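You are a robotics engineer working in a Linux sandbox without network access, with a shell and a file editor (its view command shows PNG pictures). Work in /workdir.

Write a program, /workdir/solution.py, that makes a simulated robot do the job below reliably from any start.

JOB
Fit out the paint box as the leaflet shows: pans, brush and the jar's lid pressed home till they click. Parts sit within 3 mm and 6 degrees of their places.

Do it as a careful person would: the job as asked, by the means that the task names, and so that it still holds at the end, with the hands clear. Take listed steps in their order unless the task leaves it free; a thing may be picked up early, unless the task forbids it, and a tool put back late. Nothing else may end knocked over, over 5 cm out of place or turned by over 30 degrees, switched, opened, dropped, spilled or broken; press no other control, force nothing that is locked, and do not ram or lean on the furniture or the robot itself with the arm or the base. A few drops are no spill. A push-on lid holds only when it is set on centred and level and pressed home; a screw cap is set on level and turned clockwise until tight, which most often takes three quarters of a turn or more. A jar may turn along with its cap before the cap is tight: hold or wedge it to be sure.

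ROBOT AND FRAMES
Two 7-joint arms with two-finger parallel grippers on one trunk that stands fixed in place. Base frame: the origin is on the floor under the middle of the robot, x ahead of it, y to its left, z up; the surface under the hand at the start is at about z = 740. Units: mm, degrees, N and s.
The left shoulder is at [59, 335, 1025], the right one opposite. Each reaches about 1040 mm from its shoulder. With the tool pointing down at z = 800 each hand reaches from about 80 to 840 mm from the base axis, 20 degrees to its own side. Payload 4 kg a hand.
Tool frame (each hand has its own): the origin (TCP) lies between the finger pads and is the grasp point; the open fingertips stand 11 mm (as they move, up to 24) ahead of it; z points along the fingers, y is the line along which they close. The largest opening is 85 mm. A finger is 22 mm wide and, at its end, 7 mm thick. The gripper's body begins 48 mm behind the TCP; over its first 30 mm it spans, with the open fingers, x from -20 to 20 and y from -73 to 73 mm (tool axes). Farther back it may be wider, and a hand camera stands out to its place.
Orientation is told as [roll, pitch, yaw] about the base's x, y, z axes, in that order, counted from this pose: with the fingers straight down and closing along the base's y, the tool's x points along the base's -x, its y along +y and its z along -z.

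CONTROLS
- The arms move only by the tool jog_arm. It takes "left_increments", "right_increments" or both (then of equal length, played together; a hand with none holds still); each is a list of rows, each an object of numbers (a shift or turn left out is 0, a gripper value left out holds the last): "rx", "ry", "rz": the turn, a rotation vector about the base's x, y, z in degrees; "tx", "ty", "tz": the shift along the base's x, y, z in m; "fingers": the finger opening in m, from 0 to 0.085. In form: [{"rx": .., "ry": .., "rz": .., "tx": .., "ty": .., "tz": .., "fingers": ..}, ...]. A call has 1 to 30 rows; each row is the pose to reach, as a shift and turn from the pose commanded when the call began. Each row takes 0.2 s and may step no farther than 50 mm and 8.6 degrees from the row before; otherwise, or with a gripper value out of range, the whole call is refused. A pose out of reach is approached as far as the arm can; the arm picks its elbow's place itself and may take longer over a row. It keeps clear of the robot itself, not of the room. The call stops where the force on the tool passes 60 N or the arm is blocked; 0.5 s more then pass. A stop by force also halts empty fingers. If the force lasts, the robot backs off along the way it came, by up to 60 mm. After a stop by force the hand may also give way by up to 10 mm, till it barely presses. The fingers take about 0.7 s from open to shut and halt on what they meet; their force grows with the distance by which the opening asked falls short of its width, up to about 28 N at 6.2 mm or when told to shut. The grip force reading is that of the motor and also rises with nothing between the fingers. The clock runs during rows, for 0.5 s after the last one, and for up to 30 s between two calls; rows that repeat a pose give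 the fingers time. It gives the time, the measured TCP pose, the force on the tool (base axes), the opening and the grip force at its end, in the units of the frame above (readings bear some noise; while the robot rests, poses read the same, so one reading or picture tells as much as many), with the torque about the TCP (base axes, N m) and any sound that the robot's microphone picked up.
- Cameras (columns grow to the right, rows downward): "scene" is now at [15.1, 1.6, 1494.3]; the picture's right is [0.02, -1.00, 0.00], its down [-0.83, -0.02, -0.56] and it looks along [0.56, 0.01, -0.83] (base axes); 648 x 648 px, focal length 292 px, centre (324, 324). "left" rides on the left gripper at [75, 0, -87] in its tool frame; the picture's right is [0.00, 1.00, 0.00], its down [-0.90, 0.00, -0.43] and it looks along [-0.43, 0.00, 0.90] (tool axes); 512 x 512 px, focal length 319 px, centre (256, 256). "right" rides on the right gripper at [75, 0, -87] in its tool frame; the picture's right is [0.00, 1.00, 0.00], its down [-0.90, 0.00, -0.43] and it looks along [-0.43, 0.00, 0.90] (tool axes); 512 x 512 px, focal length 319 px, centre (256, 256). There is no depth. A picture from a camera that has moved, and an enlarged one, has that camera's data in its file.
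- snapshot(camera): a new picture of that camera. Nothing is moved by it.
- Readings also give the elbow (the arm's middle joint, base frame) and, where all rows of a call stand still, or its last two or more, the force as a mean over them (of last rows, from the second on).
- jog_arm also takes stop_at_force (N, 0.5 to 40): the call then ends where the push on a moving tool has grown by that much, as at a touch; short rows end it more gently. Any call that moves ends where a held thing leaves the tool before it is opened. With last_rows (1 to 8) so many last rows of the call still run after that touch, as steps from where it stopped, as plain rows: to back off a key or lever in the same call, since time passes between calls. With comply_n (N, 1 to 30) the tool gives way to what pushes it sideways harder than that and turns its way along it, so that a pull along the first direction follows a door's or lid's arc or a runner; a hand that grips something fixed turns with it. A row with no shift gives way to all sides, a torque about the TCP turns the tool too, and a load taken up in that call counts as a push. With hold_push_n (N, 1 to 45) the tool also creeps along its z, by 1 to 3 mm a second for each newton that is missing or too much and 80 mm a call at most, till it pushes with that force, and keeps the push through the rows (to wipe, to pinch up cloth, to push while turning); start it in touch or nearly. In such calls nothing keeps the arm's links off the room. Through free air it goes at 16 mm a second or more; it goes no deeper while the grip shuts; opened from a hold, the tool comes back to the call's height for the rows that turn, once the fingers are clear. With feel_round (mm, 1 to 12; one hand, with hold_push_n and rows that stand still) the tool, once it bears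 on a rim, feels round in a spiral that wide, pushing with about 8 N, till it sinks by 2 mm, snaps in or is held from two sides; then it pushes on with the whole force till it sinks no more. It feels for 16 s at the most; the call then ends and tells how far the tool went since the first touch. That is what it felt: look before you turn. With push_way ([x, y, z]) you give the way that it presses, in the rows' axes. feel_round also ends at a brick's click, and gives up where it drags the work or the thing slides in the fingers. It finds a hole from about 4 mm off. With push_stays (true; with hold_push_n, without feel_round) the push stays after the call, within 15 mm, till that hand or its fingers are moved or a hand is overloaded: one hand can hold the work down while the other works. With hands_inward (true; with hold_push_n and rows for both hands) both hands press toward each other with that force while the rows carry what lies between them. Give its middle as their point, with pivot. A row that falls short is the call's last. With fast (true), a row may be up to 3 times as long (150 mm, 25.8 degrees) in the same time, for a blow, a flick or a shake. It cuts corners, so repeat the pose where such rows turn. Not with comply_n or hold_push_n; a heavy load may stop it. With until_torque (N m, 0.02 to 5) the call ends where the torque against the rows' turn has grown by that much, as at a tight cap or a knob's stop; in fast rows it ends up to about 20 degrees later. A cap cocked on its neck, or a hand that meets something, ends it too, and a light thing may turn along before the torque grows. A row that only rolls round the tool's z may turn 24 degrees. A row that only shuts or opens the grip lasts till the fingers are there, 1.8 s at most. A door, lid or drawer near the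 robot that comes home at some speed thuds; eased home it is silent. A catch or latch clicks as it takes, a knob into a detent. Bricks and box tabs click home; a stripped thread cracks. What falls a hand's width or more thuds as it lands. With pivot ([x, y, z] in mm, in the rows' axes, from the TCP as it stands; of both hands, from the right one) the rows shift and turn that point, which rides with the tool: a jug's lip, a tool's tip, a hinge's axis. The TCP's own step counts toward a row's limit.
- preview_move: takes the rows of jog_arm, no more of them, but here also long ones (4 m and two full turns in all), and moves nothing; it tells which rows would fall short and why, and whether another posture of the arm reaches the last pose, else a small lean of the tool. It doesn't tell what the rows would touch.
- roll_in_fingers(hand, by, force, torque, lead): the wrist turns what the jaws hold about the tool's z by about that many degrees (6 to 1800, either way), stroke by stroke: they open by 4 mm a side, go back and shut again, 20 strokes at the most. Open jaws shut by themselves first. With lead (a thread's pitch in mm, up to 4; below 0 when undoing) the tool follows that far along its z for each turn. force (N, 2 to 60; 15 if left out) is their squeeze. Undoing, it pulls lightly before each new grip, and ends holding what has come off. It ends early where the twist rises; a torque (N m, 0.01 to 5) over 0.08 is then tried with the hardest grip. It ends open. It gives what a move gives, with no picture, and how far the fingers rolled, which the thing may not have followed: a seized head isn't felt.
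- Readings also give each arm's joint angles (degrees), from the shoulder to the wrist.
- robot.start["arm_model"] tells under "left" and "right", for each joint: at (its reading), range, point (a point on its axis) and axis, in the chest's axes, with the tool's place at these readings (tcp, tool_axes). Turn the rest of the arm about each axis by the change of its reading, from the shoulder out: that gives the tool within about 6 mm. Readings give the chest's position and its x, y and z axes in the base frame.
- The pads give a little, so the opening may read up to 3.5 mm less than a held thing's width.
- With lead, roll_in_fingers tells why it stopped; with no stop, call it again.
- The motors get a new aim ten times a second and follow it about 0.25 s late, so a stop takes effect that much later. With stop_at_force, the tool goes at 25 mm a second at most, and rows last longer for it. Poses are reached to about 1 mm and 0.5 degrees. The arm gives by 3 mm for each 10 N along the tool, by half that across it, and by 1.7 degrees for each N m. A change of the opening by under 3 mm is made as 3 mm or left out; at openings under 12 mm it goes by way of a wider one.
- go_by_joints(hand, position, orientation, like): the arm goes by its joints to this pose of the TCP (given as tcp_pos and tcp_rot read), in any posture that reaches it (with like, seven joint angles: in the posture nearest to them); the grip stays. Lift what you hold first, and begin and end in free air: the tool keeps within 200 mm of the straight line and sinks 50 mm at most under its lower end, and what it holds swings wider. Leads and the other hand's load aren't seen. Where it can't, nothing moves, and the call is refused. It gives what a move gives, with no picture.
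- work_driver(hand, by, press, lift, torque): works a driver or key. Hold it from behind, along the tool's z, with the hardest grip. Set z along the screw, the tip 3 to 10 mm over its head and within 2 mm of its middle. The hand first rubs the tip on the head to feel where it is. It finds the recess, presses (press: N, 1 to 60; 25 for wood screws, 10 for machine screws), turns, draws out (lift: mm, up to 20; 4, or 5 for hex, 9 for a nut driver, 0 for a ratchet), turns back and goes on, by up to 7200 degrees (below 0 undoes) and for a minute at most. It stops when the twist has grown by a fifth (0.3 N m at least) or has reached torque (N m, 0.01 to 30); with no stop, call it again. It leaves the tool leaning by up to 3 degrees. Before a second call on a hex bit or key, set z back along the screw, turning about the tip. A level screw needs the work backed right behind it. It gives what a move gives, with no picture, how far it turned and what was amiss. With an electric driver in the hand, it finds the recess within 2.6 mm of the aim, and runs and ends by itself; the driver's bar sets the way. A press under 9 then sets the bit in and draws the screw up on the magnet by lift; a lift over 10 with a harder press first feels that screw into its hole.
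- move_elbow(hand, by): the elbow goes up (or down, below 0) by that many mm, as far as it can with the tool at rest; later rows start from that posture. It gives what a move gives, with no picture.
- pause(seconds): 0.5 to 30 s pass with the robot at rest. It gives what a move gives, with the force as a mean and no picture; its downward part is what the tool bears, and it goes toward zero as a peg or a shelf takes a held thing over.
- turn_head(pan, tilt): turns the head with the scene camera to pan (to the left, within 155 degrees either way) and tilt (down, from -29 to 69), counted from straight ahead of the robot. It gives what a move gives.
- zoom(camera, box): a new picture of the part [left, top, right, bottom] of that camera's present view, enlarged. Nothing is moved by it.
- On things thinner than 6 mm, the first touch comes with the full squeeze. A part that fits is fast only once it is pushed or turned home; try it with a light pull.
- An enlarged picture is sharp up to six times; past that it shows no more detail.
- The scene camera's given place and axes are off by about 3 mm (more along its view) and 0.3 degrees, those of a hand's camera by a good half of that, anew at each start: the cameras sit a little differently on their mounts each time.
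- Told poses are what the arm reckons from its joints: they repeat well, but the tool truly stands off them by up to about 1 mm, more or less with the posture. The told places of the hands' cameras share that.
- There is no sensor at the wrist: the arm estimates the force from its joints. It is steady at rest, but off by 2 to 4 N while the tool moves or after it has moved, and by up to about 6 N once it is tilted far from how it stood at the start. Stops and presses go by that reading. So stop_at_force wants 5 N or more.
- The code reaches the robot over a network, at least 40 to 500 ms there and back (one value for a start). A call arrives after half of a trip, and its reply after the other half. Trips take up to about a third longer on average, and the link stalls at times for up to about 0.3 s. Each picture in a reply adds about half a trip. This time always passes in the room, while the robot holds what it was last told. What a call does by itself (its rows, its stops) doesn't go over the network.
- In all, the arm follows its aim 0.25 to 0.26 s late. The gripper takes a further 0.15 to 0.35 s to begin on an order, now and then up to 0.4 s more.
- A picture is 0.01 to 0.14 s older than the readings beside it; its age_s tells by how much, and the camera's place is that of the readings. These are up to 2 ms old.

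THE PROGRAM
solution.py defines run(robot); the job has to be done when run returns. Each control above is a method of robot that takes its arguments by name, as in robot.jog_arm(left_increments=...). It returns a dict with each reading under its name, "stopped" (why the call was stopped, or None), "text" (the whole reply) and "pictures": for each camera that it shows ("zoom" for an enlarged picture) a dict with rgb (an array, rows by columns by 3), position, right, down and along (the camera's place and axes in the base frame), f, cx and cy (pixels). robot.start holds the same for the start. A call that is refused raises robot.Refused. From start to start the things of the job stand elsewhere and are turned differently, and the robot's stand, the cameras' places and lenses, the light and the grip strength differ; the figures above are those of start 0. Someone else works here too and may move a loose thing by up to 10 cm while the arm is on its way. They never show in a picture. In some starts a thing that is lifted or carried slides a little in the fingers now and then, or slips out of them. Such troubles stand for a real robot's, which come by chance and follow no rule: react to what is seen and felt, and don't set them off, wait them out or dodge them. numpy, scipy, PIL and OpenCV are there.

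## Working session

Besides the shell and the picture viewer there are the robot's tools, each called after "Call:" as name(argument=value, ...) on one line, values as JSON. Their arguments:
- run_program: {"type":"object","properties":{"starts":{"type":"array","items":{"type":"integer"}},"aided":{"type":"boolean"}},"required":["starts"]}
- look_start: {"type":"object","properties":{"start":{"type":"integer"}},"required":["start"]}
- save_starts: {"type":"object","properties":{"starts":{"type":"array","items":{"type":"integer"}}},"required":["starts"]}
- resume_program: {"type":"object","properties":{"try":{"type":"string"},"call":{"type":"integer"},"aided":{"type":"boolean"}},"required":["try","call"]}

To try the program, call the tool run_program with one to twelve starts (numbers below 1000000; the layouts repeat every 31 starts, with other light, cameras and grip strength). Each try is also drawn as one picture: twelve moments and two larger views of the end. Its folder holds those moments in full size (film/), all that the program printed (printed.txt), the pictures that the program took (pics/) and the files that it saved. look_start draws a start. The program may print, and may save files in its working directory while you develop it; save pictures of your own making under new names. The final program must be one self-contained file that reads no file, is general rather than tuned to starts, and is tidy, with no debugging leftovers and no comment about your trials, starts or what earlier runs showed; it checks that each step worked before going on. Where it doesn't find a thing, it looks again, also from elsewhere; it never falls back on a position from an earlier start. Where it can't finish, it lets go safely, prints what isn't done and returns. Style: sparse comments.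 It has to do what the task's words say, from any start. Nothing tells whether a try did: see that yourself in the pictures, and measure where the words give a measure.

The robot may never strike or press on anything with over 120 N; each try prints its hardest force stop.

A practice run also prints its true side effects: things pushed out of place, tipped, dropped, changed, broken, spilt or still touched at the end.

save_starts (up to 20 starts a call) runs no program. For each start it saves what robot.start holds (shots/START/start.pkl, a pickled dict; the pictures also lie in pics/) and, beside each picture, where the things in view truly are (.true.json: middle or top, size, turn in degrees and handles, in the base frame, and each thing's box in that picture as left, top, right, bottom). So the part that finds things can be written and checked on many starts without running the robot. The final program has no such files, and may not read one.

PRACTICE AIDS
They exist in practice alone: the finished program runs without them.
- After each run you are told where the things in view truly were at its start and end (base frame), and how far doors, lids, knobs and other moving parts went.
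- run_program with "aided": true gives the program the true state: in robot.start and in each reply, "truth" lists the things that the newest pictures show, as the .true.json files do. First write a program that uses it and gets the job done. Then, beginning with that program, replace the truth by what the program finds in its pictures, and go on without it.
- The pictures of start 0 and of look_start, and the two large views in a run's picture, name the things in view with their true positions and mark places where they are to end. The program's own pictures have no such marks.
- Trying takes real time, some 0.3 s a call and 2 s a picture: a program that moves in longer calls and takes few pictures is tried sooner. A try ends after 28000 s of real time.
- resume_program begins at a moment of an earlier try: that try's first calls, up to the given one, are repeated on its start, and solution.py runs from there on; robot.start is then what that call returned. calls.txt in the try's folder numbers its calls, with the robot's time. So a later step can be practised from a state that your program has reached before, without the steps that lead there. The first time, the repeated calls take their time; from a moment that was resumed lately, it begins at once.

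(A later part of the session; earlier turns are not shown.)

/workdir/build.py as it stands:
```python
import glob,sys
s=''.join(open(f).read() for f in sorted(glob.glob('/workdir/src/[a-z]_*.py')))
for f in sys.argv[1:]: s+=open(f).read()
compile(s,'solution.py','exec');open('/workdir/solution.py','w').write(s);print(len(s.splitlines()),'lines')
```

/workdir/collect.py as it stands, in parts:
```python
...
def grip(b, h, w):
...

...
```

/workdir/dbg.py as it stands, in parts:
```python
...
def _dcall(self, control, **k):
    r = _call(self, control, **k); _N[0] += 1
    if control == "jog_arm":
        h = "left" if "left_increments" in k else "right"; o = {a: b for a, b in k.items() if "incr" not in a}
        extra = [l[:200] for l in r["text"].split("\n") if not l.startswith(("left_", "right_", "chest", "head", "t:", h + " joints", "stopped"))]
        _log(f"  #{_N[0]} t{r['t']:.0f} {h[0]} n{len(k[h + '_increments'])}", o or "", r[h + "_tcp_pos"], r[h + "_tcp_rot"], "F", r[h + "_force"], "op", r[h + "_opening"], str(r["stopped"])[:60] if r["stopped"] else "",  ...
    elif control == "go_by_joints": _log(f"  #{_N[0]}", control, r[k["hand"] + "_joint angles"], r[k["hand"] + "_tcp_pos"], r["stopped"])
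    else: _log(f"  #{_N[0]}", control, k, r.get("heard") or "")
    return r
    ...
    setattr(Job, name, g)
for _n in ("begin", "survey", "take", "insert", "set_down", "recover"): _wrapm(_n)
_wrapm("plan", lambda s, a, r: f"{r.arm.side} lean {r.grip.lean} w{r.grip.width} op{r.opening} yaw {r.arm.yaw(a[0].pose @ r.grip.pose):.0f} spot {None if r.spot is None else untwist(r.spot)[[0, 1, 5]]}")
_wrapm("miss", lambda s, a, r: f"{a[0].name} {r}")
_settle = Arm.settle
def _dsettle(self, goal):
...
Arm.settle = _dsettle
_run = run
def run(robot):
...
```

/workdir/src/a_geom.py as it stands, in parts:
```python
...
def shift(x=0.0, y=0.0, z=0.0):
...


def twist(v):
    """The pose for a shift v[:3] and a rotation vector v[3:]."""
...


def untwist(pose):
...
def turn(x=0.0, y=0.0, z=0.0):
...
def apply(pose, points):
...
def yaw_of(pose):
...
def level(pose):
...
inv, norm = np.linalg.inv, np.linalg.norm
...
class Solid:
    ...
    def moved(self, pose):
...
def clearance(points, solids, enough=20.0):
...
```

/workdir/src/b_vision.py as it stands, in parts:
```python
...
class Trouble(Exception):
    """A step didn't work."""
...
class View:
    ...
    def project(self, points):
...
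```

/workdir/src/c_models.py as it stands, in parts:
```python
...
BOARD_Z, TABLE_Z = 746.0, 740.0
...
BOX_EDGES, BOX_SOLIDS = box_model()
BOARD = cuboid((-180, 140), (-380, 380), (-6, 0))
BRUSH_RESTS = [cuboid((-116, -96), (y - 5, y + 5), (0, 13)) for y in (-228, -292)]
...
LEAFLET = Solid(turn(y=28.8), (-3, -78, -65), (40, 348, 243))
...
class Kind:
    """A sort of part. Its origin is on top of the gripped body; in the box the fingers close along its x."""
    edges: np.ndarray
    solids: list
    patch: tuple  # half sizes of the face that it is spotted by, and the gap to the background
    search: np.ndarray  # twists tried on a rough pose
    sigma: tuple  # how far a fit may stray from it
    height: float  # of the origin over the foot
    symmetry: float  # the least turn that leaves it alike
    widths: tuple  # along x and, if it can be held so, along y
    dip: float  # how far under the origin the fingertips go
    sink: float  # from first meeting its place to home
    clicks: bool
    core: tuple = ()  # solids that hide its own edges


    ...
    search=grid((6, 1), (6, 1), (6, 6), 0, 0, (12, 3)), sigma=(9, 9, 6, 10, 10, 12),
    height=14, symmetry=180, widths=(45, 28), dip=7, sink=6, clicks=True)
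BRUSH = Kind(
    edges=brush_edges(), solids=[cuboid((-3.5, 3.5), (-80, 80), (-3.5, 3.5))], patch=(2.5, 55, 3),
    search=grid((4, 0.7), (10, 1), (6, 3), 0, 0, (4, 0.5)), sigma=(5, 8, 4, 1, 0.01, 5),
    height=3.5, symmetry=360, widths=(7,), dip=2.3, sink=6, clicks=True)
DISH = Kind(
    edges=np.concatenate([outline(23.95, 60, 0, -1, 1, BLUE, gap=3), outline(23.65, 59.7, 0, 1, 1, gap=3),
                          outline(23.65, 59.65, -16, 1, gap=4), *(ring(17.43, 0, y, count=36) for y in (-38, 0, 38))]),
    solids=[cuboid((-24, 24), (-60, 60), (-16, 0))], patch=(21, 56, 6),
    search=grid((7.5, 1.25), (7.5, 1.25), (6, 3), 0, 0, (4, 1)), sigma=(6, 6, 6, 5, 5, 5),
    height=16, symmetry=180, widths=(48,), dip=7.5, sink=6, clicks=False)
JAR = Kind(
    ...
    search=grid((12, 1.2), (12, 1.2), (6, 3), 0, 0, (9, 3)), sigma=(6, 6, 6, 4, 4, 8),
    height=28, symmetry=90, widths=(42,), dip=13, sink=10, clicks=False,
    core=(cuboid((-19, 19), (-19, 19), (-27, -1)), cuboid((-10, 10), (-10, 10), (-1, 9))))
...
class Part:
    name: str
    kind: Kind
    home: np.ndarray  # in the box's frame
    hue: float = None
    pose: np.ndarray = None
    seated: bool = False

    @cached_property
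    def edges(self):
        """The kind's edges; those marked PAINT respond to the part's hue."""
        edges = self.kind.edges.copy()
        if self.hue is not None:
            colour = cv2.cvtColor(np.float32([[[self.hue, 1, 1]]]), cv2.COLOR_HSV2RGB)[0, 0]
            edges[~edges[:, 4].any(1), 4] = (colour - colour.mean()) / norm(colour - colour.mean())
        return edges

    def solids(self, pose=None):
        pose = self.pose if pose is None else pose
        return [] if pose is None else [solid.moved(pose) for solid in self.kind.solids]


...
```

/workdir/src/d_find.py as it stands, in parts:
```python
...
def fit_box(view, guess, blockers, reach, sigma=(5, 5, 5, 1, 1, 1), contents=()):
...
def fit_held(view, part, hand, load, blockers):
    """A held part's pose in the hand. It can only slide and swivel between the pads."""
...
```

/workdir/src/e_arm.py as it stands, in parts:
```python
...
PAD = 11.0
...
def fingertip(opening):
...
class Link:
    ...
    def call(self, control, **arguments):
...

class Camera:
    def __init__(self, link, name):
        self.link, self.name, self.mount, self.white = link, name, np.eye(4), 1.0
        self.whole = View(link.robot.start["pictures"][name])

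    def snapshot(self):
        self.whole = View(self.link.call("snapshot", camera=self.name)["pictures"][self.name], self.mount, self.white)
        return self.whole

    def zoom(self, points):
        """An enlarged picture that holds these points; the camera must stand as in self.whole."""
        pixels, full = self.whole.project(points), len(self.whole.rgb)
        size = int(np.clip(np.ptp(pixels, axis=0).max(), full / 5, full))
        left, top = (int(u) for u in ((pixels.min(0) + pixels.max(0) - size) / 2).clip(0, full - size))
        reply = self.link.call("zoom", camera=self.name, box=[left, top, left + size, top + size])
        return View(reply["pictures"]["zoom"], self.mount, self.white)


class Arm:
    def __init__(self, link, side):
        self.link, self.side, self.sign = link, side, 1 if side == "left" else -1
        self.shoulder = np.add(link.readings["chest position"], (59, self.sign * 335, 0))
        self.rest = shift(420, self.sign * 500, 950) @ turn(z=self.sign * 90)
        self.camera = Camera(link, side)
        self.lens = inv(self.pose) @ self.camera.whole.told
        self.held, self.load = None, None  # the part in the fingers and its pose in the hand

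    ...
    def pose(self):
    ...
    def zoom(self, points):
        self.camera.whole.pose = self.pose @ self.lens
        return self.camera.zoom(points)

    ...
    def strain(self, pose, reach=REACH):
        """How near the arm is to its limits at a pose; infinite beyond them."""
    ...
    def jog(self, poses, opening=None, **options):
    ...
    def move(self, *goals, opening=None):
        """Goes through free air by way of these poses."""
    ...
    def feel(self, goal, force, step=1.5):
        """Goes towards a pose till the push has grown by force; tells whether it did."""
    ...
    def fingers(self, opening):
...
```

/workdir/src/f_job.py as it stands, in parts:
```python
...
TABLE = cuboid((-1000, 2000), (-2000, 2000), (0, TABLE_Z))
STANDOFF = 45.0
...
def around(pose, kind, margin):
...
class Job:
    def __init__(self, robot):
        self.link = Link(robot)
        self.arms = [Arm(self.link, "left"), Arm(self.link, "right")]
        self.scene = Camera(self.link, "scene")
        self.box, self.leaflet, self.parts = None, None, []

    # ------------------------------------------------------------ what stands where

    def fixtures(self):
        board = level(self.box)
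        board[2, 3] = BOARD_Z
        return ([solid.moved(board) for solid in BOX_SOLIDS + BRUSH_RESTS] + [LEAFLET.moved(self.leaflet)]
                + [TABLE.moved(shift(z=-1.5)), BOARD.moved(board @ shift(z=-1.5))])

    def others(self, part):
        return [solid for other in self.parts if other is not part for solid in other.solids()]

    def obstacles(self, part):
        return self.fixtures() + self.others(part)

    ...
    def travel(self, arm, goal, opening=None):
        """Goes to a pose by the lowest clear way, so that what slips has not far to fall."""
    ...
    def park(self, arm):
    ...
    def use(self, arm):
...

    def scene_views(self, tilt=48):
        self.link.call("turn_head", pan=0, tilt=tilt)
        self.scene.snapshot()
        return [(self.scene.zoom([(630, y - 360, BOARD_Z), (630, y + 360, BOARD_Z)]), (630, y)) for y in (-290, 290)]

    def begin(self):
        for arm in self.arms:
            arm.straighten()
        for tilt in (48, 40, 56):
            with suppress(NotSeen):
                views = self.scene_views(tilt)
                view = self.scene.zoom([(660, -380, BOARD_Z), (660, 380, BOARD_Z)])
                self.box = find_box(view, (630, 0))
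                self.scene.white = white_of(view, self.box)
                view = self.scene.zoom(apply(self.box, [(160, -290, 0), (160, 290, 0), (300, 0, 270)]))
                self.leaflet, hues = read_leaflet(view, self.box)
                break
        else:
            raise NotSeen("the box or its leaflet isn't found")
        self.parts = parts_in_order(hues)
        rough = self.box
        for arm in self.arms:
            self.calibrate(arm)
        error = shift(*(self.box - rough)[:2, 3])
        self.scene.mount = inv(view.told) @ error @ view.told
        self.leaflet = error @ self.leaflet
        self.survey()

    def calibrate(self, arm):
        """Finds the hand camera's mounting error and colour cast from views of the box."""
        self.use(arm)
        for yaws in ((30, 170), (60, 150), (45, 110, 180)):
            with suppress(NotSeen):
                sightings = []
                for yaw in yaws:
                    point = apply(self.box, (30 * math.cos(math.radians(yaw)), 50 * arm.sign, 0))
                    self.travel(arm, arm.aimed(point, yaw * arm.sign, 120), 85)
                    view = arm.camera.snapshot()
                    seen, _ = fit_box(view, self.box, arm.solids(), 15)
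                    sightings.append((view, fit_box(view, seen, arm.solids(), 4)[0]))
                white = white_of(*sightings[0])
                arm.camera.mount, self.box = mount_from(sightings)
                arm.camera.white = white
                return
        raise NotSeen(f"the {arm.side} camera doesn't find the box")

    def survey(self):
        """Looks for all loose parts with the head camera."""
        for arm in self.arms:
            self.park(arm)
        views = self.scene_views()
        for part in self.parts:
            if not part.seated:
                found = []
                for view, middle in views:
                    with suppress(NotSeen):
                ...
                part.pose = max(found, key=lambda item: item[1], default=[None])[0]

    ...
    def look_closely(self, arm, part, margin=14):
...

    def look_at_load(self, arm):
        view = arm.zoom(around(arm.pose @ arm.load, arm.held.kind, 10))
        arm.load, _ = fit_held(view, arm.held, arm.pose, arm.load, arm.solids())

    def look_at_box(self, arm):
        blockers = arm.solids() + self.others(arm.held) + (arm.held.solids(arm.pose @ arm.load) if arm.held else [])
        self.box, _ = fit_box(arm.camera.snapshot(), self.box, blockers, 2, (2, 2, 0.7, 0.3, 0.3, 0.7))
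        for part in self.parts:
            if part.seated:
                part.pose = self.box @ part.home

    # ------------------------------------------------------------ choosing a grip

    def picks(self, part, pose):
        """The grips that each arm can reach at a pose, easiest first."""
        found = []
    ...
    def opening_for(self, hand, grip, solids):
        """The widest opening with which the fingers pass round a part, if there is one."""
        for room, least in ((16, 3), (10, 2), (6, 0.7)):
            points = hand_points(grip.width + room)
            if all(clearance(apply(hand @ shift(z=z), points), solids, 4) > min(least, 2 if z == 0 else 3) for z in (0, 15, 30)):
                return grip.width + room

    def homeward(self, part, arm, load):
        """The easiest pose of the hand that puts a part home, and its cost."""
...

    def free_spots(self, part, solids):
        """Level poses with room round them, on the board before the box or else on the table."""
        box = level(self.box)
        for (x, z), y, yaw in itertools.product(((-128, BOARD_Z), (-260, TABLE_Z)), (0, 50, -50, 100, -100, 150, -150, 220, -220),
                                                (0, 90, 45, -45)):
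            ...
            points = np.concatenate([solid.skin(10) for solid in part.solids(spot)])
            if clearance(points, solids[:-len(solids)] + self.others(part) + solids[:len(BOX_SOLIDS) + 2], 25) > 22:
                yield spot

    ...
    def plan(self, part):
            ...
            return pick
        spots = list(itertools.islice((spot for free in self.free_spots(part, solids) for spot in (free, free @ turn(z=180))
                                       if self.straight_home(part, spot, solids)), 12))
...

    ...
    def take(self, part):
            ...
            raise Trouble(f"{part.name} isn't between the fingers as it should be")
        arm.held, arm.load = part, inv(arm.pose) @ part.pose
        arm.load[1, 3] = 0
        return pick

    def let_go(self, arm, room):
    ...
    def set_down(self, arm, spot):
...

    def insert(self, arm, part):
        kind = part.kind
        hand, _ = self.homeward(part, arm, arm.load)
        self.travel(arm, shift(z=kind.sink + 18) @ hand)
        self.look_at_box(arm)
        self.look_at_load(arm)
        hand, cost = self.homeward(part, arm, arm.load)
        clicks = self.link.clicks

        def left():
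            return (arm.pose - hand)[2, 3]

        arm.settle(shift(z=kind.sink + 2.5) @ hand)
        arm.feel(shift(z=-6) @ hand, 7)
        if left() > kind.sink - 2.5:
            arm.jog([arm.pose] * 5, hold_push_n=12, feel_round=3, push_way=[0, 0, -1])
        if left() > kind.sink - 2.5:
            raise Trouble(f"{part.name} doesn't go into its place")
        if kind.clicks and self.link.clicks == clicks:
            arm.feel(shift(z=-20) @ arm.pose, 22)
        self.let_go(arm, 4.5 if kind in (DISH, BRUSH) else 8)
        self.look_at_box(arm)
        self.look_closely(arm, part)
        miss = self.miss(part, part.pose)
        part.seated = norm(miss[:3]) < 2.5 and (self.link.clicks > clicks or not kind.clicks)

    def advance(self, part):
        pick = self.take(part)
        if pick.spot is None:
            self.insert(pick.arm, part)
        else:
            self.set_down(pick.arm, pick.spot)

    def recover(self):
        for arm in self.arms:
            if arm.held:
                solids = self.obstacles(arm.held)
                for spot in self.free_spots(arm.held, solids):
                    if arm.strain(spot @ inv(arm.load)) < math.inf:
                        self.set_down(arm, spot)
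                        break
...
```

```bash
cd /workdir; python3 - <<'E'
def sub(f,a,b):
    s=open(f).read(); assert s.count(a)==1,(f,a); open(f,'w').write(s.replace(a,b))
def between(f,a,b,new):
    s=open(f).read(); i=s.index(a); j=s.index(b,i) if b else len(s); open(f,'w').write(s[:i]+new+s[j:])
Ee,F='src/e_arm.py','src/f_job.py'
between(Ee,'class Camera:','class Arm:','''class Camera:
    def __init__(self, link, name):
        self.link, self.name, self.mount, self.white = link, name, np.eye(4), 1.0
        self.whole = View(link.robot.start["pictures"][name])

    def snapshot(self):
        self.whole = View(self.link.call("snapshot", camera=self.name)["pictures"][self.name], self.mount, self.white)
        return self.whole

    def zoom(self, points):
        """An enlarged picture that holds these points, as they would show in the last whole one."""
        pixels, full = self.whole.project(points), len(self.whole.rgb)
        size = int(np.clip(np.ptp(pixels, axis=0).max(), full / 5, full))
        left, top = (int(u) for u in ((pixels.min(0) + pixels.max(0) - size) / 2).clip(0, full - size))
        reply = self.link.call("zoom", camera=self.name, box=[left, top, left + size, top + size])
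        return View(reply["pictures"]["zoom"], self.mount, self.white)


''')
sub(Ee,'''        self.camera.whole.pose = self.pose @ self.lens
        return self.camera.zoom(points)''','''        return self.camera.zoom(apply(self.camera.whole.told @ inv(self.pose @ self.lens), points))''')
between(F,'    def fixtures(self):','    def others(','''    def fixtures(self):
        return [solid.moved(self.berth) for solid in BOX_SOLIDS + BRUSH_RESTS] + [LEAFLET.moved(self.leaflet)]

    def ground(self):
        return [TABLE.moved(shift(z=-1.5)), BOARD.moved(self.berth @ shift(z=-1.5))]

''')
sub(F,"return self.fixtures() + self.others(part)","return self.ground() + self.fixtures() + self.others(part)")
sub(F,"        self.box, self.leaflet, self.parts = None, None, []\n","        self.berth = None  # where the box stands, give or take its play\n        self.box, self.leaflet, self.parts = None, None, []\n")
sub(F,'''                views = self.scene_views(tilt)
''','''                self.scene_views(tilt)
''')
sub(F,'''    def scene_views(self, tilt=48):
        self.link.call("turn_head", pan=0, tilt=tilt)
        self.scene.snapshot()
        return [(self.scene.zoom([(630, y - 360, BOARD_Z), (630, y + 360, BOARD_Z)]), (630, y)) for y in (-290, 290)]
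''','''    def scene_views(self, tilt=48):
        self.link.call("turn_head", pan=0, tilt=tilt)
        self.scene.snapshot()
''')
sub(F,'''        views = self.scene_views()
''','''        views = [(self.scene.zoom([(630, y - 360, BOARD_Z), (630, y + 360, BOARD_Z)]), (630, y)) for y in (-290, 290)]
''')
between(F,'    def scene_views(','    def begin(','')
sub(F,'''                self.scene_views(tilt)
''','''                self.link.call("turn_head", pan=0, tilt=tilt)
                self.scene.snapshot()
''')
sub(F,"        rough = self.box\n","        rough = self.box\n        self.berth = shift(*rough[:2, 3], BOARD_Z) @ turn(z=yaw_of(rough))\n")
sub(F,"                arm.camera.white = white\n","                arm.camera.white, self.berth = white, self.box\n")
between(F,'    def look_at_load(','    # ------------------------------------------------------------ choosing','''    def look_at_load(self, arm):
        view = arm.zoom(around(arm.pose @ arm.load, arm.held.kind, 10))
        load, _ = fit_held(view, arm.held, arm.pose, arm.load, arm.solids())
        if norm(untwist(inv(arm.load) @ load) / (1, 1, 1.5, 2, 2, 2)) > 1.3:
            arm.load = load

    def look_at_box(self, arm):
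        contents = [part for part in self.parts if part.seated]
        blockers = arm.solids() + [solid for part in self.parts if not part.seated
                                   for solid in part.solids(arm.pose @ arm.load if part is arm.held else None)]
        self.box, _ = fit_box(arm.camera.snapshot(), self.berth, blockers, 3, (1.5, 1.5, 0.3, 0.1, 0.1, 0.3), contents)
        for part in contents:
            part.pose = self.box @ part.home

''')
sub(F,"if clearance(points, solids[:-len(solids)] + self.others(part) + solids[:len(BOX_SOLIDS) + 2], 25) > 22:","if clearance(points, self.fixtures() + self.others(part), 25) > 22:")
sub(F,"def free_spots(self, part, solids):","def free_spots(self, part):")
sub(F,"for free in self.free_spots(part, solids)","for free in self.free_spots(part)")
sub(F,"box = level(self.box)\n        for (x, z)","box = self.berth\n        for (x, z)")
sub(F,'''((16, 3), (10, 2), (6, 0.7))''','''((16, 2), (10, 2), (6, 0.7))''')
sub(F,'''> min(least, 2 if z == 0 else 3) for z''','''> least for z''')
between(F,'    def insert(',None,'''    def insert(self, arm, part):
        kind = part.kind
        self.travel(arm, shift(z=kind.sink + 18) @ self.homeward(part, arm, arm.load)[0])
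        self.look_at_box(arm)
        self.look_at_load(arm)
        hand, cost = self.homeward(part, arm, arm.load)
        if cost == math.inf:
            raise Trouble(f"{part.name} has slid too far in the fingers")
        clicks = self.link.clicks
        arm.move(shift(z=kind.sink + 3) @ hand)
        arm.feel(shift(z=-6) @ hand, 7)
        if (arm.pose - hand)[2, 3] > kind.sink - 2.5 and self.link.clicks == clicks:
            arm.jog([arm.pose] * 5, hold_push_n=12, feel_round=3, push_way=[0, 0, -1])
        if (arm.pose - hand)[2, 3] > kind.sink - 2.5 and self.link.clicks == clicks:
            raise Trouble(f"{part.name} doesn't go into its place")
        if kind.clicks and self.link.clicks == clicks:
            arm.feel(shift(z=-20) @ arm.pose, 22)
        self.let_go(arm, 4.5 if kind in (DISH, BRUSH) else 8)
        part.clicked = self.link.clicks > clicks
        self.check(arm, part)
        if not part.seated and self.in_place(part, kind.sink):
            self.press(arm, part)

    def in_place(self, part, proud):
        miss = self.miss(part, part.pose)
        return norm(miss[:2]) < 2.5 and -2.5 < miss[2] < proud and abs(miss[5]) < 4 and norm(miss[3:5]) < 3 * proud

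    def check(self, arm, part):
        self.look_at_box(arm)
        self.look_closely(arm, part)
        part.seated = self.in_place(part, 2) and (part.clicked or not part.kind.clicks)

    def press(self, arm, part):
        """Pushes a part that sits in its place home with the fingertips."""
        opening, top = part.kind.press_span, self.box @ part.home
        hands = [top @ turn(z=yaw) @ turn(y=lean) @ shift(-np.sign(lean) * PAD, 0, fingertip(opening))
                 for lean in (0, 8, -8, 16, -16, 24, -24) for yaw in (90, -90)]
        arm, hand = next((arm, hand) for arm in (arm, *self.arms) for hand in hands if arm.strain(hand) < math.inf)
        self.use(arm)
        clicks = self.link.clicks
        self.travel(arm, shift(z=part.kind.sink + 12) @ hand, opening)
        arm.feel(shift(z=-25) @ hand, 32 if part.kind.clicks else 8)
        arm.move(shift(z=10) @ hand, hand @ shift(z=STANDOFF))
        arm.fingers(60)
        part.clicked |= self.link.clicks > clicks
        self.check(arm, part)

    def advance(self, part):
        pick = self.take(part)
        if pick.spot is None:
            self.insert(pick.arm, part)
        else:
            self.set_down(pick.arm, pick.spot)

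    def recover(self):
        for arm in self.arms:
            if arm.held:
                for spot in self.free_spots(arm.held):
                    if arm.strain(spot @ inv(arm.load)) < math.inf:
                        self.set_down(arm, spot)
                        break
            if arm.pose[2, 3] < BOARD_Z + 70:
                arm.move(shift(z=50) @ arm.pose)

    def fit_in(self, part):
        for _ in range(5):
            try:
                self.advance(part)
            except Trouble as why:
                print(f"{part.name}: {why}")
                with suppress(Trouble):
                    self.recover()
            if part.seated:
                return
        raise Trouble(f"{part.name} can't be fitted")


def run(robot):
    job = Job(robot)
    try:
        job.begin()
        for part in job.parts:
            job.fit_in(part)
    except Trouble as why:
        print("Stopped:", why)
    for arm in job.arms:
        with suppress(Trouble):
            job.park(arm)
    missing = [part.name for part in job.parts if not part.seated]
    print("Not done: " + ", ".join(missing) if missing else "The paint box is fitted out.")
''')
sub(F,'''        arm.held, arm.load = part, inv(arm.pose) @ part.pose
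        arm.load[1, 3] = 0
''','''        off = untwist(inv(arm.pose) @ hand) * (1, 0, 1, 0, 1, 0)
        arm.held, arm.load, part.clicked = part, twist(off) @ inv(pick.grip.pose), False
''')
C='src/c_models.py'
sub(C,"    seated: bool = False\n","    clicked: bool = False\n    seated: bool = False\n")
sub(C,"    core: tuple = ()","    press_span: float = 0  # the opening with which the fingertips press on it\n    core: tuple = ()")
sub(C,"dip=7, sink=6, clicks=True)","dip=7, sink=6, clicks=True, press_span=36)")
sub(C,"dip=7.5, sink=6, clicks=False)","dip=7.5, sink=6, clicks=False, press_span=38)")
sub(C,"dip=13, sink=10, clicks=False,","dip=13, sink=10, clicks=False, press_span=34,")
s=open('dbg.py').read()
i=s.index('_settle = Arm.settle');j=s.index('_run = run')
s=s[:i]+s[j:]
s=s.replace('"set_down", "recover")','"set_down", "recover", "press")').replace('''str(r["stopped"])[:60] if''','''str(r["stopped"]).split("): ")[-1][:24] if''').replace("l[:200] for l","l.replace('tool went since the first touch','')[:120] for l")
open('dbg.py','w').write(s)
E
python3 build.py dbg.py; export OMP_NUM_THREADS=1 OPENBLAS_NUM_THREADS=1; (python3 t10.py 0 & python3 t10.py 1; wait) | grep -c FAIL
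```

```text
1255 lines
0Traceback (most recent call last):
  File "/workdir/t10.py", line 19, in <module>
    try: k=J.plan(p)
           ~~~~~~^^^
  File "sol", line 1043, in plan
  File "sol", line 830, in obstacles
  File "sol", line 824, in ground
ValueError: matmul: Input operand 0 does not have enough dimensions (has 0, gufunc core with signature (n?,k),(k,m?)->(n?,m?) requires 1)
Traceback (most recent call last):
  File "/workdir/t10.py", line 19, in <module>
    try: k=J.plan(p)
           ~~~~~~^^^
  File "sol", line 1043, in plan
  File "sol", line 830, in obstacles
  File "sol", line 824, in ground
ValueError: matmul: Input operand 0 does not have enough dimensions (has 0, gufunc core with signature (n?,k),(k,m?)->(n?,m?) requires 1)
```

Call:
run_program(starts=[0,4,7,2,18,25], aided=true)

```text
start 0: the program ran to its end; ended at 515 s after 230 calls; force stops 0; side effects: none; picture: runs/016_start0/film.png
truly, at the start (base frame, mm): mixing dish middle [732.0, -421.0, 754.0], turned 19.0 degrees; water jar middle [647.0, -308.0, 765.0], turned -80.0 degrees; paint pan middle [626.0, 125.0, 753.0], turned -87.0 degrees; paint pan middle [756.0, 78.0, 753.0], turned 64.0 degrees; paint pan middle [583.0, 338.0, 747.0], turned 168.0 degrees; paint pan middle [744.0, 299.0, 751.0], turned -164.0 degrees; paint pan middle [595.0, 241.0, 753.0], turned 149.0 degrees; paint pan middle [514.0, -48.0, 753.0], turned -75.0 degrees; paint pan middle [744.0, 172.0, 753.0], turned -12.0 degrees; paint pan middle [473.0, 222.0, 753.0], turned -16.0 degrees; jar lid middle [587.0, -427.0, 752.0], turned 31.0 degrees; travel brush middle [537.0, -350.0, 758.0], turned -90.0 degrees; paint parts board middle [623.0, -90.0, 749.0], turned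 -90.0 degrees; paint box middle [643.0, -90.0, 753.0], turned -90.0 degrees; teal stitched napkin middle [586.0, 502.0, 741.0], its own corners [[718.0, 381.0, 741.0], [709.0, 625.0, 742.0], [462.0, 618.0, 741.0], [471.0, 374.0, 743.0]], 100% lying open
truly, at the end (base frame, mm): mixing dish middle [732.0, -421.0, 754.0], turned 19.0 degrees; water jar middle [647.0, -308.0, 765.0], turned -80.0 degrees; paint pan middle [685.0, 26.0, 757.0], turned -90.0 degrees; paint pan middle [685.0, -7.0, 757.0], turned 90.0 degrees; paint pan middle [685.0, -40.0, 757.0], turned 90.0 degrees; paint pan middle [685.0, -73.0, 757.0], turned 90.0 degrees; paint pan middle [685.0, -106.0, 757.0], turned 90.0 degrees; paint pan middle [685.0, -139.0, 757.0], turned -90.0 degrees; paint pan middle [685.0, -172.0, 757.0], turned -90.0 degrees; paint pan middle [685.0, -205.0, 757.0], turned -90.0 degrees; jar lid middle [587.0, -427.0, 752.0], turned 31.0 degrees; travel brush middle [558.0, -80.0, 749.0], turned -82.0 degrees; teal stitched napkin middle [586.0, 502.0, 741.0], its own corners [[718.0, 381.0, 741.0], [709.0, 625.0, 742.0], [462.0, 618.0, 741.0], [471.0, 374.0, 743.0]], 100% lying open
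pan 5: the left arm didn't get there (out of reach)
brush: the part slipped out of the fingers
brush: brush isn't between the fingers as it should be
brush: no grip on brush is free
brush: no grip on brush is free
brush: no grip on brush is free
Stopped: brush can't be fitted
Not done: brush, mixing dish, jar, lid
calls 230 t 514.4

start 4: the program ran to its end; ended at 648 s after 268 calls; force stops 0; side effects: none; picture: runs/016_start4/film.png
truly, at the start (base frame, mm): mixing dish middle [728.0, -286.0, 754.0], turned -59.0 degrees; water jar middle [645.0, -150.0, 765.0], turned 19.0 degrees; paint pan middle [628.0, 261.0, 753.0], turned -96.0 degrees; paint pan middle [698.0, 262.0, 753.0], turned 18.0 degrees; paint pan middle [576.0, 312.0, 753.0], turned -116.0 degrees; paint pan middle [755.0, 401.0, 753.0], turned -115.0 degrees; paint pan middle [475.0, 306.0, 753.0], turned -135.0 degrees; paint pan middle [477.0, 381.0, 753.0], turned 23.0 degrees; paint pan middle [752.0, 288.0, 753.0], turned -157.0 degrees; paint pan middle [507.0, 99.0, 753.0], turned 170.0 degrees; jar lid middle [632.0, -309.0, 752.0], turned 63.0 degrees; travel brush middle [537.0, -200.0, 758.0], turned -90.0 degrees; paint parts board middle [623.0, 60.0, 749.0], turned -90.0 degrees; paint box middle [643.0, 60.0, 753.0], turned -90.0 degrees; paint box leaflet middle [901.0, 21.0, 873.0], turned -90.0 degrees
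truly, at the end (base frame, mm): mixing dish middle [628.0, 123.0, 758.0], turned -90.0 degrees; water jar middle [619.0, -34.0, 769.0], turned 90.0 degrees; paint pan middle [686.0, 176.0, 757.0], turned -90.0 degrees; paint pan middle [686.0, 143.0, 757.0], turned -90.0 degrees; paint pan middle [686.0, 110.0, 757.0], turned -90.0 degrees; paint pan middle [686.0, 77.0, 757.0], turned -90.0 degrees; paint pan middle [686.0, 44.0, 757.0], turned -90.0 degrees; paint pan middle [686.0, 11.0, 757.0], turned -90.0 degrees; paint pan middle [686.0, -22.0, 757.0], turned 90.0 degrees; paint pan middle [686.0, -55.0, 757.0], turned 90.0 degrees; jar lid middle [619.0, -34.0, 787.0], turned -176.0 degrees; travel brush middle [587.0, 99.0, 758.0], turned -90.0 degrees; teal stitched napkin middle [586.0, 652.0, 741.0], its own corners [[718.0, 531.0, 741.0], [709.0, 775.0, 742.0], [462.0, 768.0, 741.0], [471.0, 524.0, 743.0]], 100% lying open
lid: the right arm didn't get there (out of reach)
lid: no grip on lid is free
lid: no grip on lid is free
lid: no grip on lid is free
lid: lid isn't found
Stopped: lid can't be fitted
Not done: lid
calls 268 t 647.8

start 7: the program ran to its end; ended at 428 s after 231 calls; force stops 0; side effects: none; picture: runs/016_start7/film.png
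truly, at the start (base frame, mm): mixing dish middle [775.0, -270.0, 754.0], turned -110.0 degrees; water jar middle [702.0, -140.0, 765.0], turned 125.0 degrees; paint pan middle [710.0, 254.0, 753.0], turned 163.0 degrees; paint pan middle [806.0, 156.0, 753.0], turned -78.0 degrees; paint pan middle [515.0, 346.0, 753.0], turned -49.0 degrees; paint pan middle [769.0, 362.0, 753.0], turned -143.0 degrees; paint pan middle [714.0, 452.0, 751.0], turned -22.0 degrees; paint pan middle [656.0, 450.0, 751.0], turned -101.0 degrees; paint pan middle [838.0, 384.0, 752.0], turned -143.0 degrees; paint pan middle [544.0, 199.0, 753.0], turned 116.0 degrees; jar lid middle [632.0, -293.0, 752.0], turned 140.0 degrees; travel brush middle [587.0, -200.0, 758.0], turned -90.0 degrees; paint parts board middle [673.0, 60.0, 749.0], turned -90.0 degrees; paint box middle [693.0, 60.0, 753.0], turned -90.0 degrees; teal stitched napkin middle [636.0, 652.0, 741.0], its own corners [[768.0, 530.0, 741.0], [759.0, 774.0, 742.0], [513.0, 768.0, 741.0], [521.0, 524.0, 743.0]], 100% lying open
truly, at the end (base frame, mm): mixing dish middle [775.0, -270.0, 754.0], turned -110.0 degrees; water jar middle [702.0, -140.0, 765.0], turned 125.0 degrees; paint pan middle [736.0, 175.0, 757.0], turned 90.0 degrees; paint pan middle [736.0, 142.0, 757.0], turned -90.0 degrees; paint pan middle [736.0, 109.0, 757.0], turned -90.0 degrees; paint pan middle [736.0, 76.0, 757.0], turned 90.0 degrees; paint pan middle [736.0, 43.0, 757.0], turned -90.0 degrees; paint pan middle [736.0, 10.0, 757.0], turned -90.0 degrees; paint pan middle [736.0, -23.0, 757.0], turned 90.0 degrees; paint pan middle [736.0, -56.0, 757.0], turned 90.0 degrees; jar lid middle [632.0, -293.0, 752.0], turned 140.0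 degrees; travel brush middle [637.0, 98.0, 758.0], turned -90.0 degrees; teal stitched napkin middle [636.0, 652.0, 741.0], its own corners [[768.0, 530.0, 741.0], [759.0, 774.0, 742.0], [513.0, 768.0, 741.0], [521.0, 524.0, 743.0]], 100% lying open
pan 6: the part slipped out of the fingers
brush: no grip on brush is free
brush: no grip on brush is free
brush: no grip on brush is free
brush: no grip on brush is free
Stopped: brush can't be fitted
Not done: brush, mixing dish, jar, lid
calls 231 t 428.3

start 2: the program ran to its end; ended at 789 s after 337 calls; force stops 0; side effects: none; picture: runs/016_start2/film.png
truly, at the start (base frame, mm): mixing dish middle [760.0, -370.0, 754.0], turned -87.0 degrees; water jar middle [636.0, -255.0, 765.0], turned -84.0 degrees; paint pan middle [654.0, 164.0, 753.0], turned 178.0 degrees; paint pan middle [718.0, 161.0, 753.0], turned -96.0 degrees; paint pan middle [489.0, 385.0, 747.0], turned 179.0 degrees; paint pan middle [718.0, 285.0, 753.0], turned -90.0 degrees; paint pan middle [624.0, 395.0, 747.0], turned 46.0 degrees; paint pan middle [470.0, 218.0, 753.0], turned 73.0 degrees; paint pan middle [738.0, 221.0, 753.0], turned 134.0 degrees; paint pan middle [481.0, 329.0, 753.0], turned 81.0 degrees; jar lid middle [674.0, -346.0, 752.0], turned 120.0 degrees; travel brush middle [537.0, -300.0, 758.0], turned -90.0 degrees; paint parts board middle [623.0, -40.0, 749.0], turned -90.0 degrees; paint box middle [643.0, -40.0, 753.0], turned -90.0 degrees; teal stitched napkin middle [586.0, 552.0, 741.0], its own corners [[718.0, 430.0, 741.0], [709.0, 674.0, 742.0], [463.0, 668.0, 741.0], [471.0, 424.0, 743.0]], 100% lying open
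truly, at the end (base frame, mm): mixing dish middle [629.0, 21.0, 758.0], turned -90.0 degrees; water jar middle [618.0, -135.0, 769.0], turned 0.0 degrees; paint pan middle [686.0, 75.0, 757.0], turned 90.0 degrees; paint pan middle [686.0, 42.0, 757.0], turned -90.0 degrees; paint pan middle [686.0, 9.0, 757.0], turned 90.0 degrees; paint pan middle [686.0, -24.0, 757.0], turned -90.0 degrees; paint pan middle [686.0, -57.0, 757.0], turned -90.0 degrees; paint pan middle [686.0, -90.0, 757.0], turned 90.0 degrees; paint pan middle [686.0, -123.0, 757.0], turned 90.0 degrees; paint pan middle [686.0, -156.0, 757.0], turned 90.0 degrees; jar lid middle [618.0, -135.0, 787.0], turned -121.0 degrees; travel brush middle [587.0, -3.0, 758.0], turned -90.0 degrees; teal stitched napkin middle [586.0, 552.0, 741.0], its own corners [[718.0, 430.0, 741.0], [709.0, 674.0, 742.0], [463.0, 668.0, 741.0], [471.0, 424.0, 743.0]], 100% lying open
lid: no grip on lid is free
lid: no grip on lid is free
lid: no grip on lid is free
lid: lid isn't found
Stopped: lid can't be fitted
Not done: lid
calls 337 t 789.0

start 18: the program ran to its end; ended at 399 s after 192 calls; force stops 0; side effects: none; picture: runs/016_start18/film.png
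truly, at the start (base frame, mm): mixing dish middle [775.0, -273.0, 754.0], turned 96.0 degrees; water jar middle [617.0, -132.0, 765.0], turned 144.0 degrees; paint pan middle [628.0, 261.0, 753.0], turned -96.0 degrees; paint pan middle [738.0, 245.0, 753.0], turned -146.0 degrees; paint pan middle [672.0, 453.0, 751.0], turned -169.0 degrees; paint pan middle [789.0, 433.0, 752.0], turned 33.0 degrees; paint pan middle [539.0, 454.0, 750.0], turned 102.0 degrees; paint pan middle [550.0, 261.0, 753.0], turned 8.0 degrees; paint pan middle [791.0, 332.0, 752.0], turned 52.0 degrees; paint pan middle [477.0, 173.0, 753.0], turned 175.0 degrees; jar lid middle [666.0, -311.0, 752.0], turned 157.0 degrees; travel brush middle [537.0, -200.0, 758.0], turned -90.0 degrees; paint parts board middle [623.0, 60.0, 749.0], turned -90.0 degrees; paint box middle [643.0, 60.0, 753.0], turned -90.0 degrees
truly, at the end (base frame, mm): mixing dish middle [776.0, -273.0, 754.0], turned 96.0 degrees; water jar middle [617.0, -132.0, 765.0], turned 144.0 degrees; paint pan middle [685.0, 175.0, 757.0], turned -90.0 degrees; paint pan middle [685.0, 142.0, 757.0], turned 91.0 degrees; paint pan middle [685.0, 109.0, 757.0], turned 90.0 degrees; paint pan middle [685.0, 76.0, 757.0], turned -90.0 degrees; paint pan middle [685.0, 43.0, 757.0], turned 91.0 degrees; paint pan middle [686.0, 10.0, 757.0], turned -90.0 degrees; paint pan middle [686.0, -23.0, 757.0], turned -90.0 degrees; paint pan middle [686.0, -56.0, 757.0], turned 90.0 degrees; jar lid middle [666.0, -311.0, 752.0], turned 157.0 degrees; travel brush middle [586.0, 97.0, 758.0], turned -90.0 degrees; teal stitched napkin middle [586.0, 652.0, 741.0], its own corners [[718.0, 530.0, 741.0], [709.0, 774.0, 742.0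], [463.0, 768.0, 741.0], [471.0, 524.0, 743.0]], 100% lying open
brush: the right arm didn't get there (out of reach)
brush: no grip on brush is free
brush: no grip on brush is free
brush: no grip on brush is free
brush: no grip on brush is free
Stopped: brush can't be fitted
Not done: brush, mixing dish, jar, lid
calls 192 t 398.6

start 25: the program ran to its end; ended at 982 s after 378 calls; force stops 0; side effects: none; picture: runs/016_start25/film.png
truly, at the start (base frame, mm): mixing dish middle [768.0, -245.0, 754.0], turned -94.0 degrees; water jar middle [659.0, -205.0, 765.0], turned -138.0 degrees; paint pan middle [674.0, 198.0, 753.0], turned 47.0 degrees; paint pan middle [768.0, 211.0, 753.0], turned -96.0 degrees; paint pan middle [537.0, 329.0, 753.0], turned -50.0 degrees; paint pan middle [773.0, 360.0, 753.0], turned 137.0 degrees; paint pan middle [533.0, 444.0, 747.0], turned 79.0 degrees; paint pan middle [690.0, 422.0, 747.0], turned 168.0 degrees; paint pan middle [850.0, 341.0, 750.0], turned 11.0 degrees; paint pan middle [541.0, 392.0, 753.0], turned 115.0 degrees; jar lid middle [695.0, -317.0, 752.0], turned -43.0 degrees; travel brush middle [587.0, -250.0, 758.0], turned -90.0 degrees; teal stitched napkin middle [636.0, 602.0, 741.0], its own corners [[768.0, 480.0, 741.0], [759.0, 724.0, 742.0], [513.0, 718.0, 741.0], [521.0, 474.0, 743.0]], 100% lying open; paint parts board middle [673.0, 10.0, 749.0], turned -90.0 degrees; paint box middle [693.0, 10.0, 753.0], turned -90.0 degrees
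truly, at the end (base frame, mm): mixing dish middle [678.0, 72.0, 758.0], turned -90.0 degrees; water jar middle [667.0, -85.0, 769.0], turned -90.0 degrees; paint pan middle [736.0, 125.0, 757.0], turned 90.0 degrees; paint pan middle [736.0, 92.0, 757.0], turned -90.0 degrees; paint pan middle [736.0, 59.0, 757.0], turned -90.0 degrees; paint pan middle [735.0, 26.0, 757.0], turned 90.0 degrees; paint pan middle [735.0, -7.0, 757.0], turned 90.0 degrees; paint pan middle [735.0, -40.0, 757.0], turned 89.0 degrees; paint pan middle [735.0, -73.0, 757.0], turned -90.0 degrees; paint pan middle [735.0, -106.0, 757.0], turned 90.0 degrees; jar lid middle [667.0, -85.0, 787.0], turned 79.0 degrees; travel brush middle [637.0, 48.0, 758.0], turned -90.0 degrees; teal stitched napkin middle [636.0, 602.0, 741.0], its own corners [[768.0, 480.0, 741.0], [759.0, 724.0, 742.0], [513.0, 718.0, 741.0], [521.0, 474.0, 743.0]], 100% lying open
pan 7: no grip on pan 7 is free
lid: the right arm didn't get there (out of reach)
lid: no grip on lid is free
lid: no grip on lid is free
lid: lid isn't found
lid: no grip on lid is free
Stopped: lid can't be fitted
Not done: lid
calls 378 t 981.9
```

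```bash
cd /workdir; cat > lg.sh <<'E'
#!/bin/bash
# lg.sh run pattern nlines [skip]
awk -v p="$2" -v m=$3 -v k=${4:-0} '$0~p{if(c++>=k)f=1} f{print; if(++n>=m)exit}' runs/$1/log.txt | sed 's/array//g; s/  */ /g; s/\.0,/,/g; s/stop_at_force/saf/' | cut -c1-${W:-190}
E
chmod +x lg.sh; ./lg.sh 016_start4 "^insert.*dish" 68 | grep -v "snapshot\|zoom\|plan "; echo; ./lg.sh 016_start7 "^insert.*brush" 24| grep -v "snapshot\|zoom"
```

```text
insert ['right', 'mixing dish']
 #185 t378 r n18 [627.5, 120.3, 806.9] [0.2, 8.2, -89.4] F [2.2, -0.6, -1.8] op 47.9 
 fit_box (([643.99, 61.28, 745.88, -0.02, 0. , 0. ]), 0.62) 0.3s
 fit_held mixing dish slip [ 0.93 -0.24 -1.48 0.18 -0.32 -0.42] q0.81 truth [627, 122, 782.0] y-90.0 t0 err [ 0.4 0.51 -0.13] 0.3s
 #188 t380 r n1 [628.6, 120.5, 790.2] [-0.1, 8.1, -90.0] F [1.7, -0.5, -1.7] op 47.9 
 #189 t383 r n9 {'saf': 7} [628.6, 120.4, 781.0] [-0.1, 8, -89.7] F [0.3, -0.2, 1.1] op 47.9 the force on the tool ch 
 #190 t385 r n1 [628.6, 120.2, 781.0] [-0.1, 8.5, -89.7] F [1.4, 0.1, 0.3] op 52.4 
 #191 t387 r n3 [627.9, 112.8, 825.3] [-0.2, 8.4, -89.7] F [1.4, 0.3, -0.3] op 52.4 
 fit_box (([643.81, 61.12, 746.02, 0. , -0.01, -0.08]), 0.57) 0.4s
 fit_closely mixing dish [628.83 122.96 764.97 -0.11 -0.26 0.26] q0.89 truth [628, 123, 758.0] y-90.0 t0 err [ 0.87 -0.06 -1.03] 0.2s
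 miss mixing dish [ 0.44 0.21 -1.04 -0.11 -0.25 0.34] 0.0s
take ['jar']
 #194 t392 r n12 [652, -150.6, 903.0] [0, -0.1, -160.2] F [2.3, -1.3, 0.2] op 52.4 
 find_part jar [ 644.61 -150.27 772.74 0.01 -0.43 19.5 ] s0.28 0.5s
 #196 t394 r n3 [644, -149.9, 827.8] [0.2, 0.4, -160.1] F [0.6, -0.1, 0.1] op 58.5 
 fit_closely jar [ 644.66 -149.91 773.88 0.1 -0.1 18.92] q0.95 truth [645, -150, 765.0] y19.0 t0 err [-0.33 0.1 0.38] 0.3s
 #198 t396 r n1 [645.1, -150, 818.3] [-0.5, 0.2, -161.1] F [0.2, -0.1, 0.4] op 58.5 
 #199 t399 r n9 {'saf': 10} [644.4, -149.8, 783.6] [0, 0, -161.1] F [0.6, -0.1, -0.6] op 58.5 
 #200 t401 r n1 [644.5, -149.9, 783.6] [0, 0, -161.1] F [0.7, 0.1, -0.5] op 42.2 
insert ['right', 'jar']
 #201 t405 r n13 [618.6, -32.7, 815.9] [-0.1, 0, -90.2] F [1.2, -1.7, -1.1] op 42.2 
 fit_box (([643.68, 60.34, 746.1 , -0.01, -0.02, 0.06]), 0.53) 0.3s
 fit_held jar slip [-0.07 0.45 0.58 0.39 -0.02 0.46] q0.83 truth [618, -32, 798.0] y90.0 t0 err [ 1.14 -0.47 0.25] 0.1s
 #204 t407 r n1 [617.4, -34.4, 801.1] [0.4, -0.4, -89.8] F [1, -0.7, -1.3] op 42.2 
 #205 t410 r n13 {'saf': 7} [618.7, -35.1, 787.8] [-0.1, -0.1, -90.0] F [0.9, -1, 0.9] op 42.2 the force on the tool ch 
 #206 t412 r n1 [618.8, -34.2, 787.7] [-0.1, -0.1, -90.0] F [1.1, -1.9, -0.5] op 50.2 
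 #207 t414 r n3 [618.5, -34, 832.8] [-0.1, 0, -90.0] F [2.2, -0.7, 0.2] op 50.2 
 fit_box (([643.53, 60.25, 746.14, -0.01, -0.01, 0.07]), 0.56) 0.3s
 fit_closely jar [618.77 -34.8 777.74 -0.13 -0. 90.11] q0.83 truth [618, -34, 769.0] y90.0 t0 err [ 0.79 -0.81 0.24] 1.6s
 miss jar [ 0.64 -0.73 -0.41 -0.07 -0.07 0.05] 0.0s
take ['lid']
 #210 t422 r n18 [632.7, -309.1, 888.2] [-0.3, 0.1, 150.0] F [0.9, 0.2, -0.8] op 50.2 
 find_part lid [ 632. -308.6 758.35 -0.04 -0.06 -0. ] s0.49 0.2s
 #212 t424 r n3 [632, -308.7, 817.4] [0.4, 0, 150.2] F [1.5, 0.5, -0.5] op 53.2 
 fit_closely lid [ 632.25 -309.04 758.89 0.53 -0.66 0. ] q0.87 truth [632, -309, 752.0] y63.0 t0 err [0.32 0.02 0.49] 0.1s
 #214 t427 r n1 [630.7, -309.4, 808.0] [-1, 0.4, 149.7] F [1.6, 0.6, 0.5] op 53.2 
 #215 t429 r n9 {'saf': 10} [632.9, -309.4, 773.5] [-0.8, 0, 150.2] F [2.2, 0.2, 1.8] op 53.2 
 #216 t431 r n1 [632.8, -309.4, 773.8] [-0.8, 0, 150.2] F [2.2, 0.1, 1.9] op 36.1 
insert ['right', 'lid']
 #217 t436 r n20 [617.9, -33.3, 830.1] [0.3, -0.3, -89.9] F [1.8, -1, 0.2] op 36.1 
 fit_box (([643.69, 60.24, 746.17, -0.02, -0.02, 0.07]), 0.58) 0.2s
 fit_held lid slip [-0.32 -0.38 -0.02 1.01 -0.68 -0.02] q0.85 truth [618, -34, 809.0] y-177.0 t1 err [ 0.01 0.02 -0.21] 0.1s
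 #220 t438 r n1 [618.3, -33, 816.8] [-0.1, -0.2, -90.0] F [1, 0.1, -0.5] op 36.1 
 #221 t441 r n12 {'saf': 7} [618.7, -33.1, 808.9] [-0.2, -0.2, -90.0] F [0.9, -0.8, 1.8] op 36.1 the force on the tool ch 
 #222 t445 r n14 {'saf': 22} [619, -32.4, 803.1] [0, -0.1, -90.0] F [-5.8, -5.1, 21.7] op 36.1 ['heard: snap']
 #223 t447 r n1 [619.5, -32.5, 802.9] [-0.1, -0.2, -89.9] F [1.6, -1.7, -0.4] op 44.8 
 #224 t448 r n3 [618.9, -32.7, 833.8] [-0.1, -0.1, -90.0] F [1.4, -0.9, -0.8] op 44.8 
 insert !! the right arm didn't get there (out of reach)

insert ['right', 'brush']
 #207 t380 r n11 [636.3, 99, 803.2] [0.1, 7.8, -89.6] F [-0.2, -1.3, -0.1] op 6.6 
 fit_box (([693.6 , 60.7 , 746.31, 0.04, -0.01, 0.05]), 0.5) 0.5s
 fit_held brush slip [-2.63 0.04 -1.15 -0.01 -4.32 0.24] q0.81 truth [636, 96, 780.0] y-90.0 t15 err [ 0.41 1.52 -1.19] 0.1s
 #210 t382 r n1 [638.3, 98.8, 790.3] [0, 12.2, -90.1] F [0.7, 1.8, 0.3] op 6.6 
 #211 t384 r n11 {'saf': 7} [637.1, 98.7, 781.7] [0, 12.2, -90.1] F [-0.1, 1.2, 2.0] op 6.6 the force on the tool ch ['heard: snap']
 #212 t386 r n1 [637.6, 98.3, 781.5] [0, 12.2, -90.1] F [0.8, 0.3, -0.4] op 10.8 
 #213 t387 r n3 [636.8, 88.7, 824.5] [0, 12.2, -90.1] F [3, 0.1, -0.1] op 10.8 
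 fit_box (([694.42, 60.77, 746.13, 0.02, -0.01, 0.15]), 0.5) 0.5s
 fit_closely brush [637.12 98.01 757.9 -0.08 -0.03 0.39] q0.78 truth [637, 98, 758.0] y-90.0 t15 err [ 0.12 0.01 -0.1 ] 0.1s
 miss brush [-1.2 -0.61 2.46 -0.1 -0.02 0.25] 0.0s
 miss brush [-1.2 -0.61 2.46 -0.1 -0.02 0.25] 0.0s
press ['right', 'brush']
 #216 t389 r n1 [638.6, 106.3, 800.0] [-0.1, 8.1, -89.9] F [1.7, 0.9, 0.8] op 0.0 
 #217 t395 r n28 {'saf': 32} [638.6, 106.1, 786.8] [-0.2, 7.9, -89.9] F [-0.7, -2, 2.9] op 0.0 the force on the tool ch 
 #218 t396 r n4 [639.2, 99.4, 825.0] [-0.1, 8.2, -89.9] F [0.8, 0.5, -0.7] op 0.0 
 #219 t398 r n1 [639.1, 99.2, 825.1] [-0.1, 8.2, -89.9] F [0.7, 0.3, -0.7] op 59.5 
 fit_box (([693.61, 60.64, 746.1 , 0.01, -0. , 0.05]), 0.65) 0.5s
```

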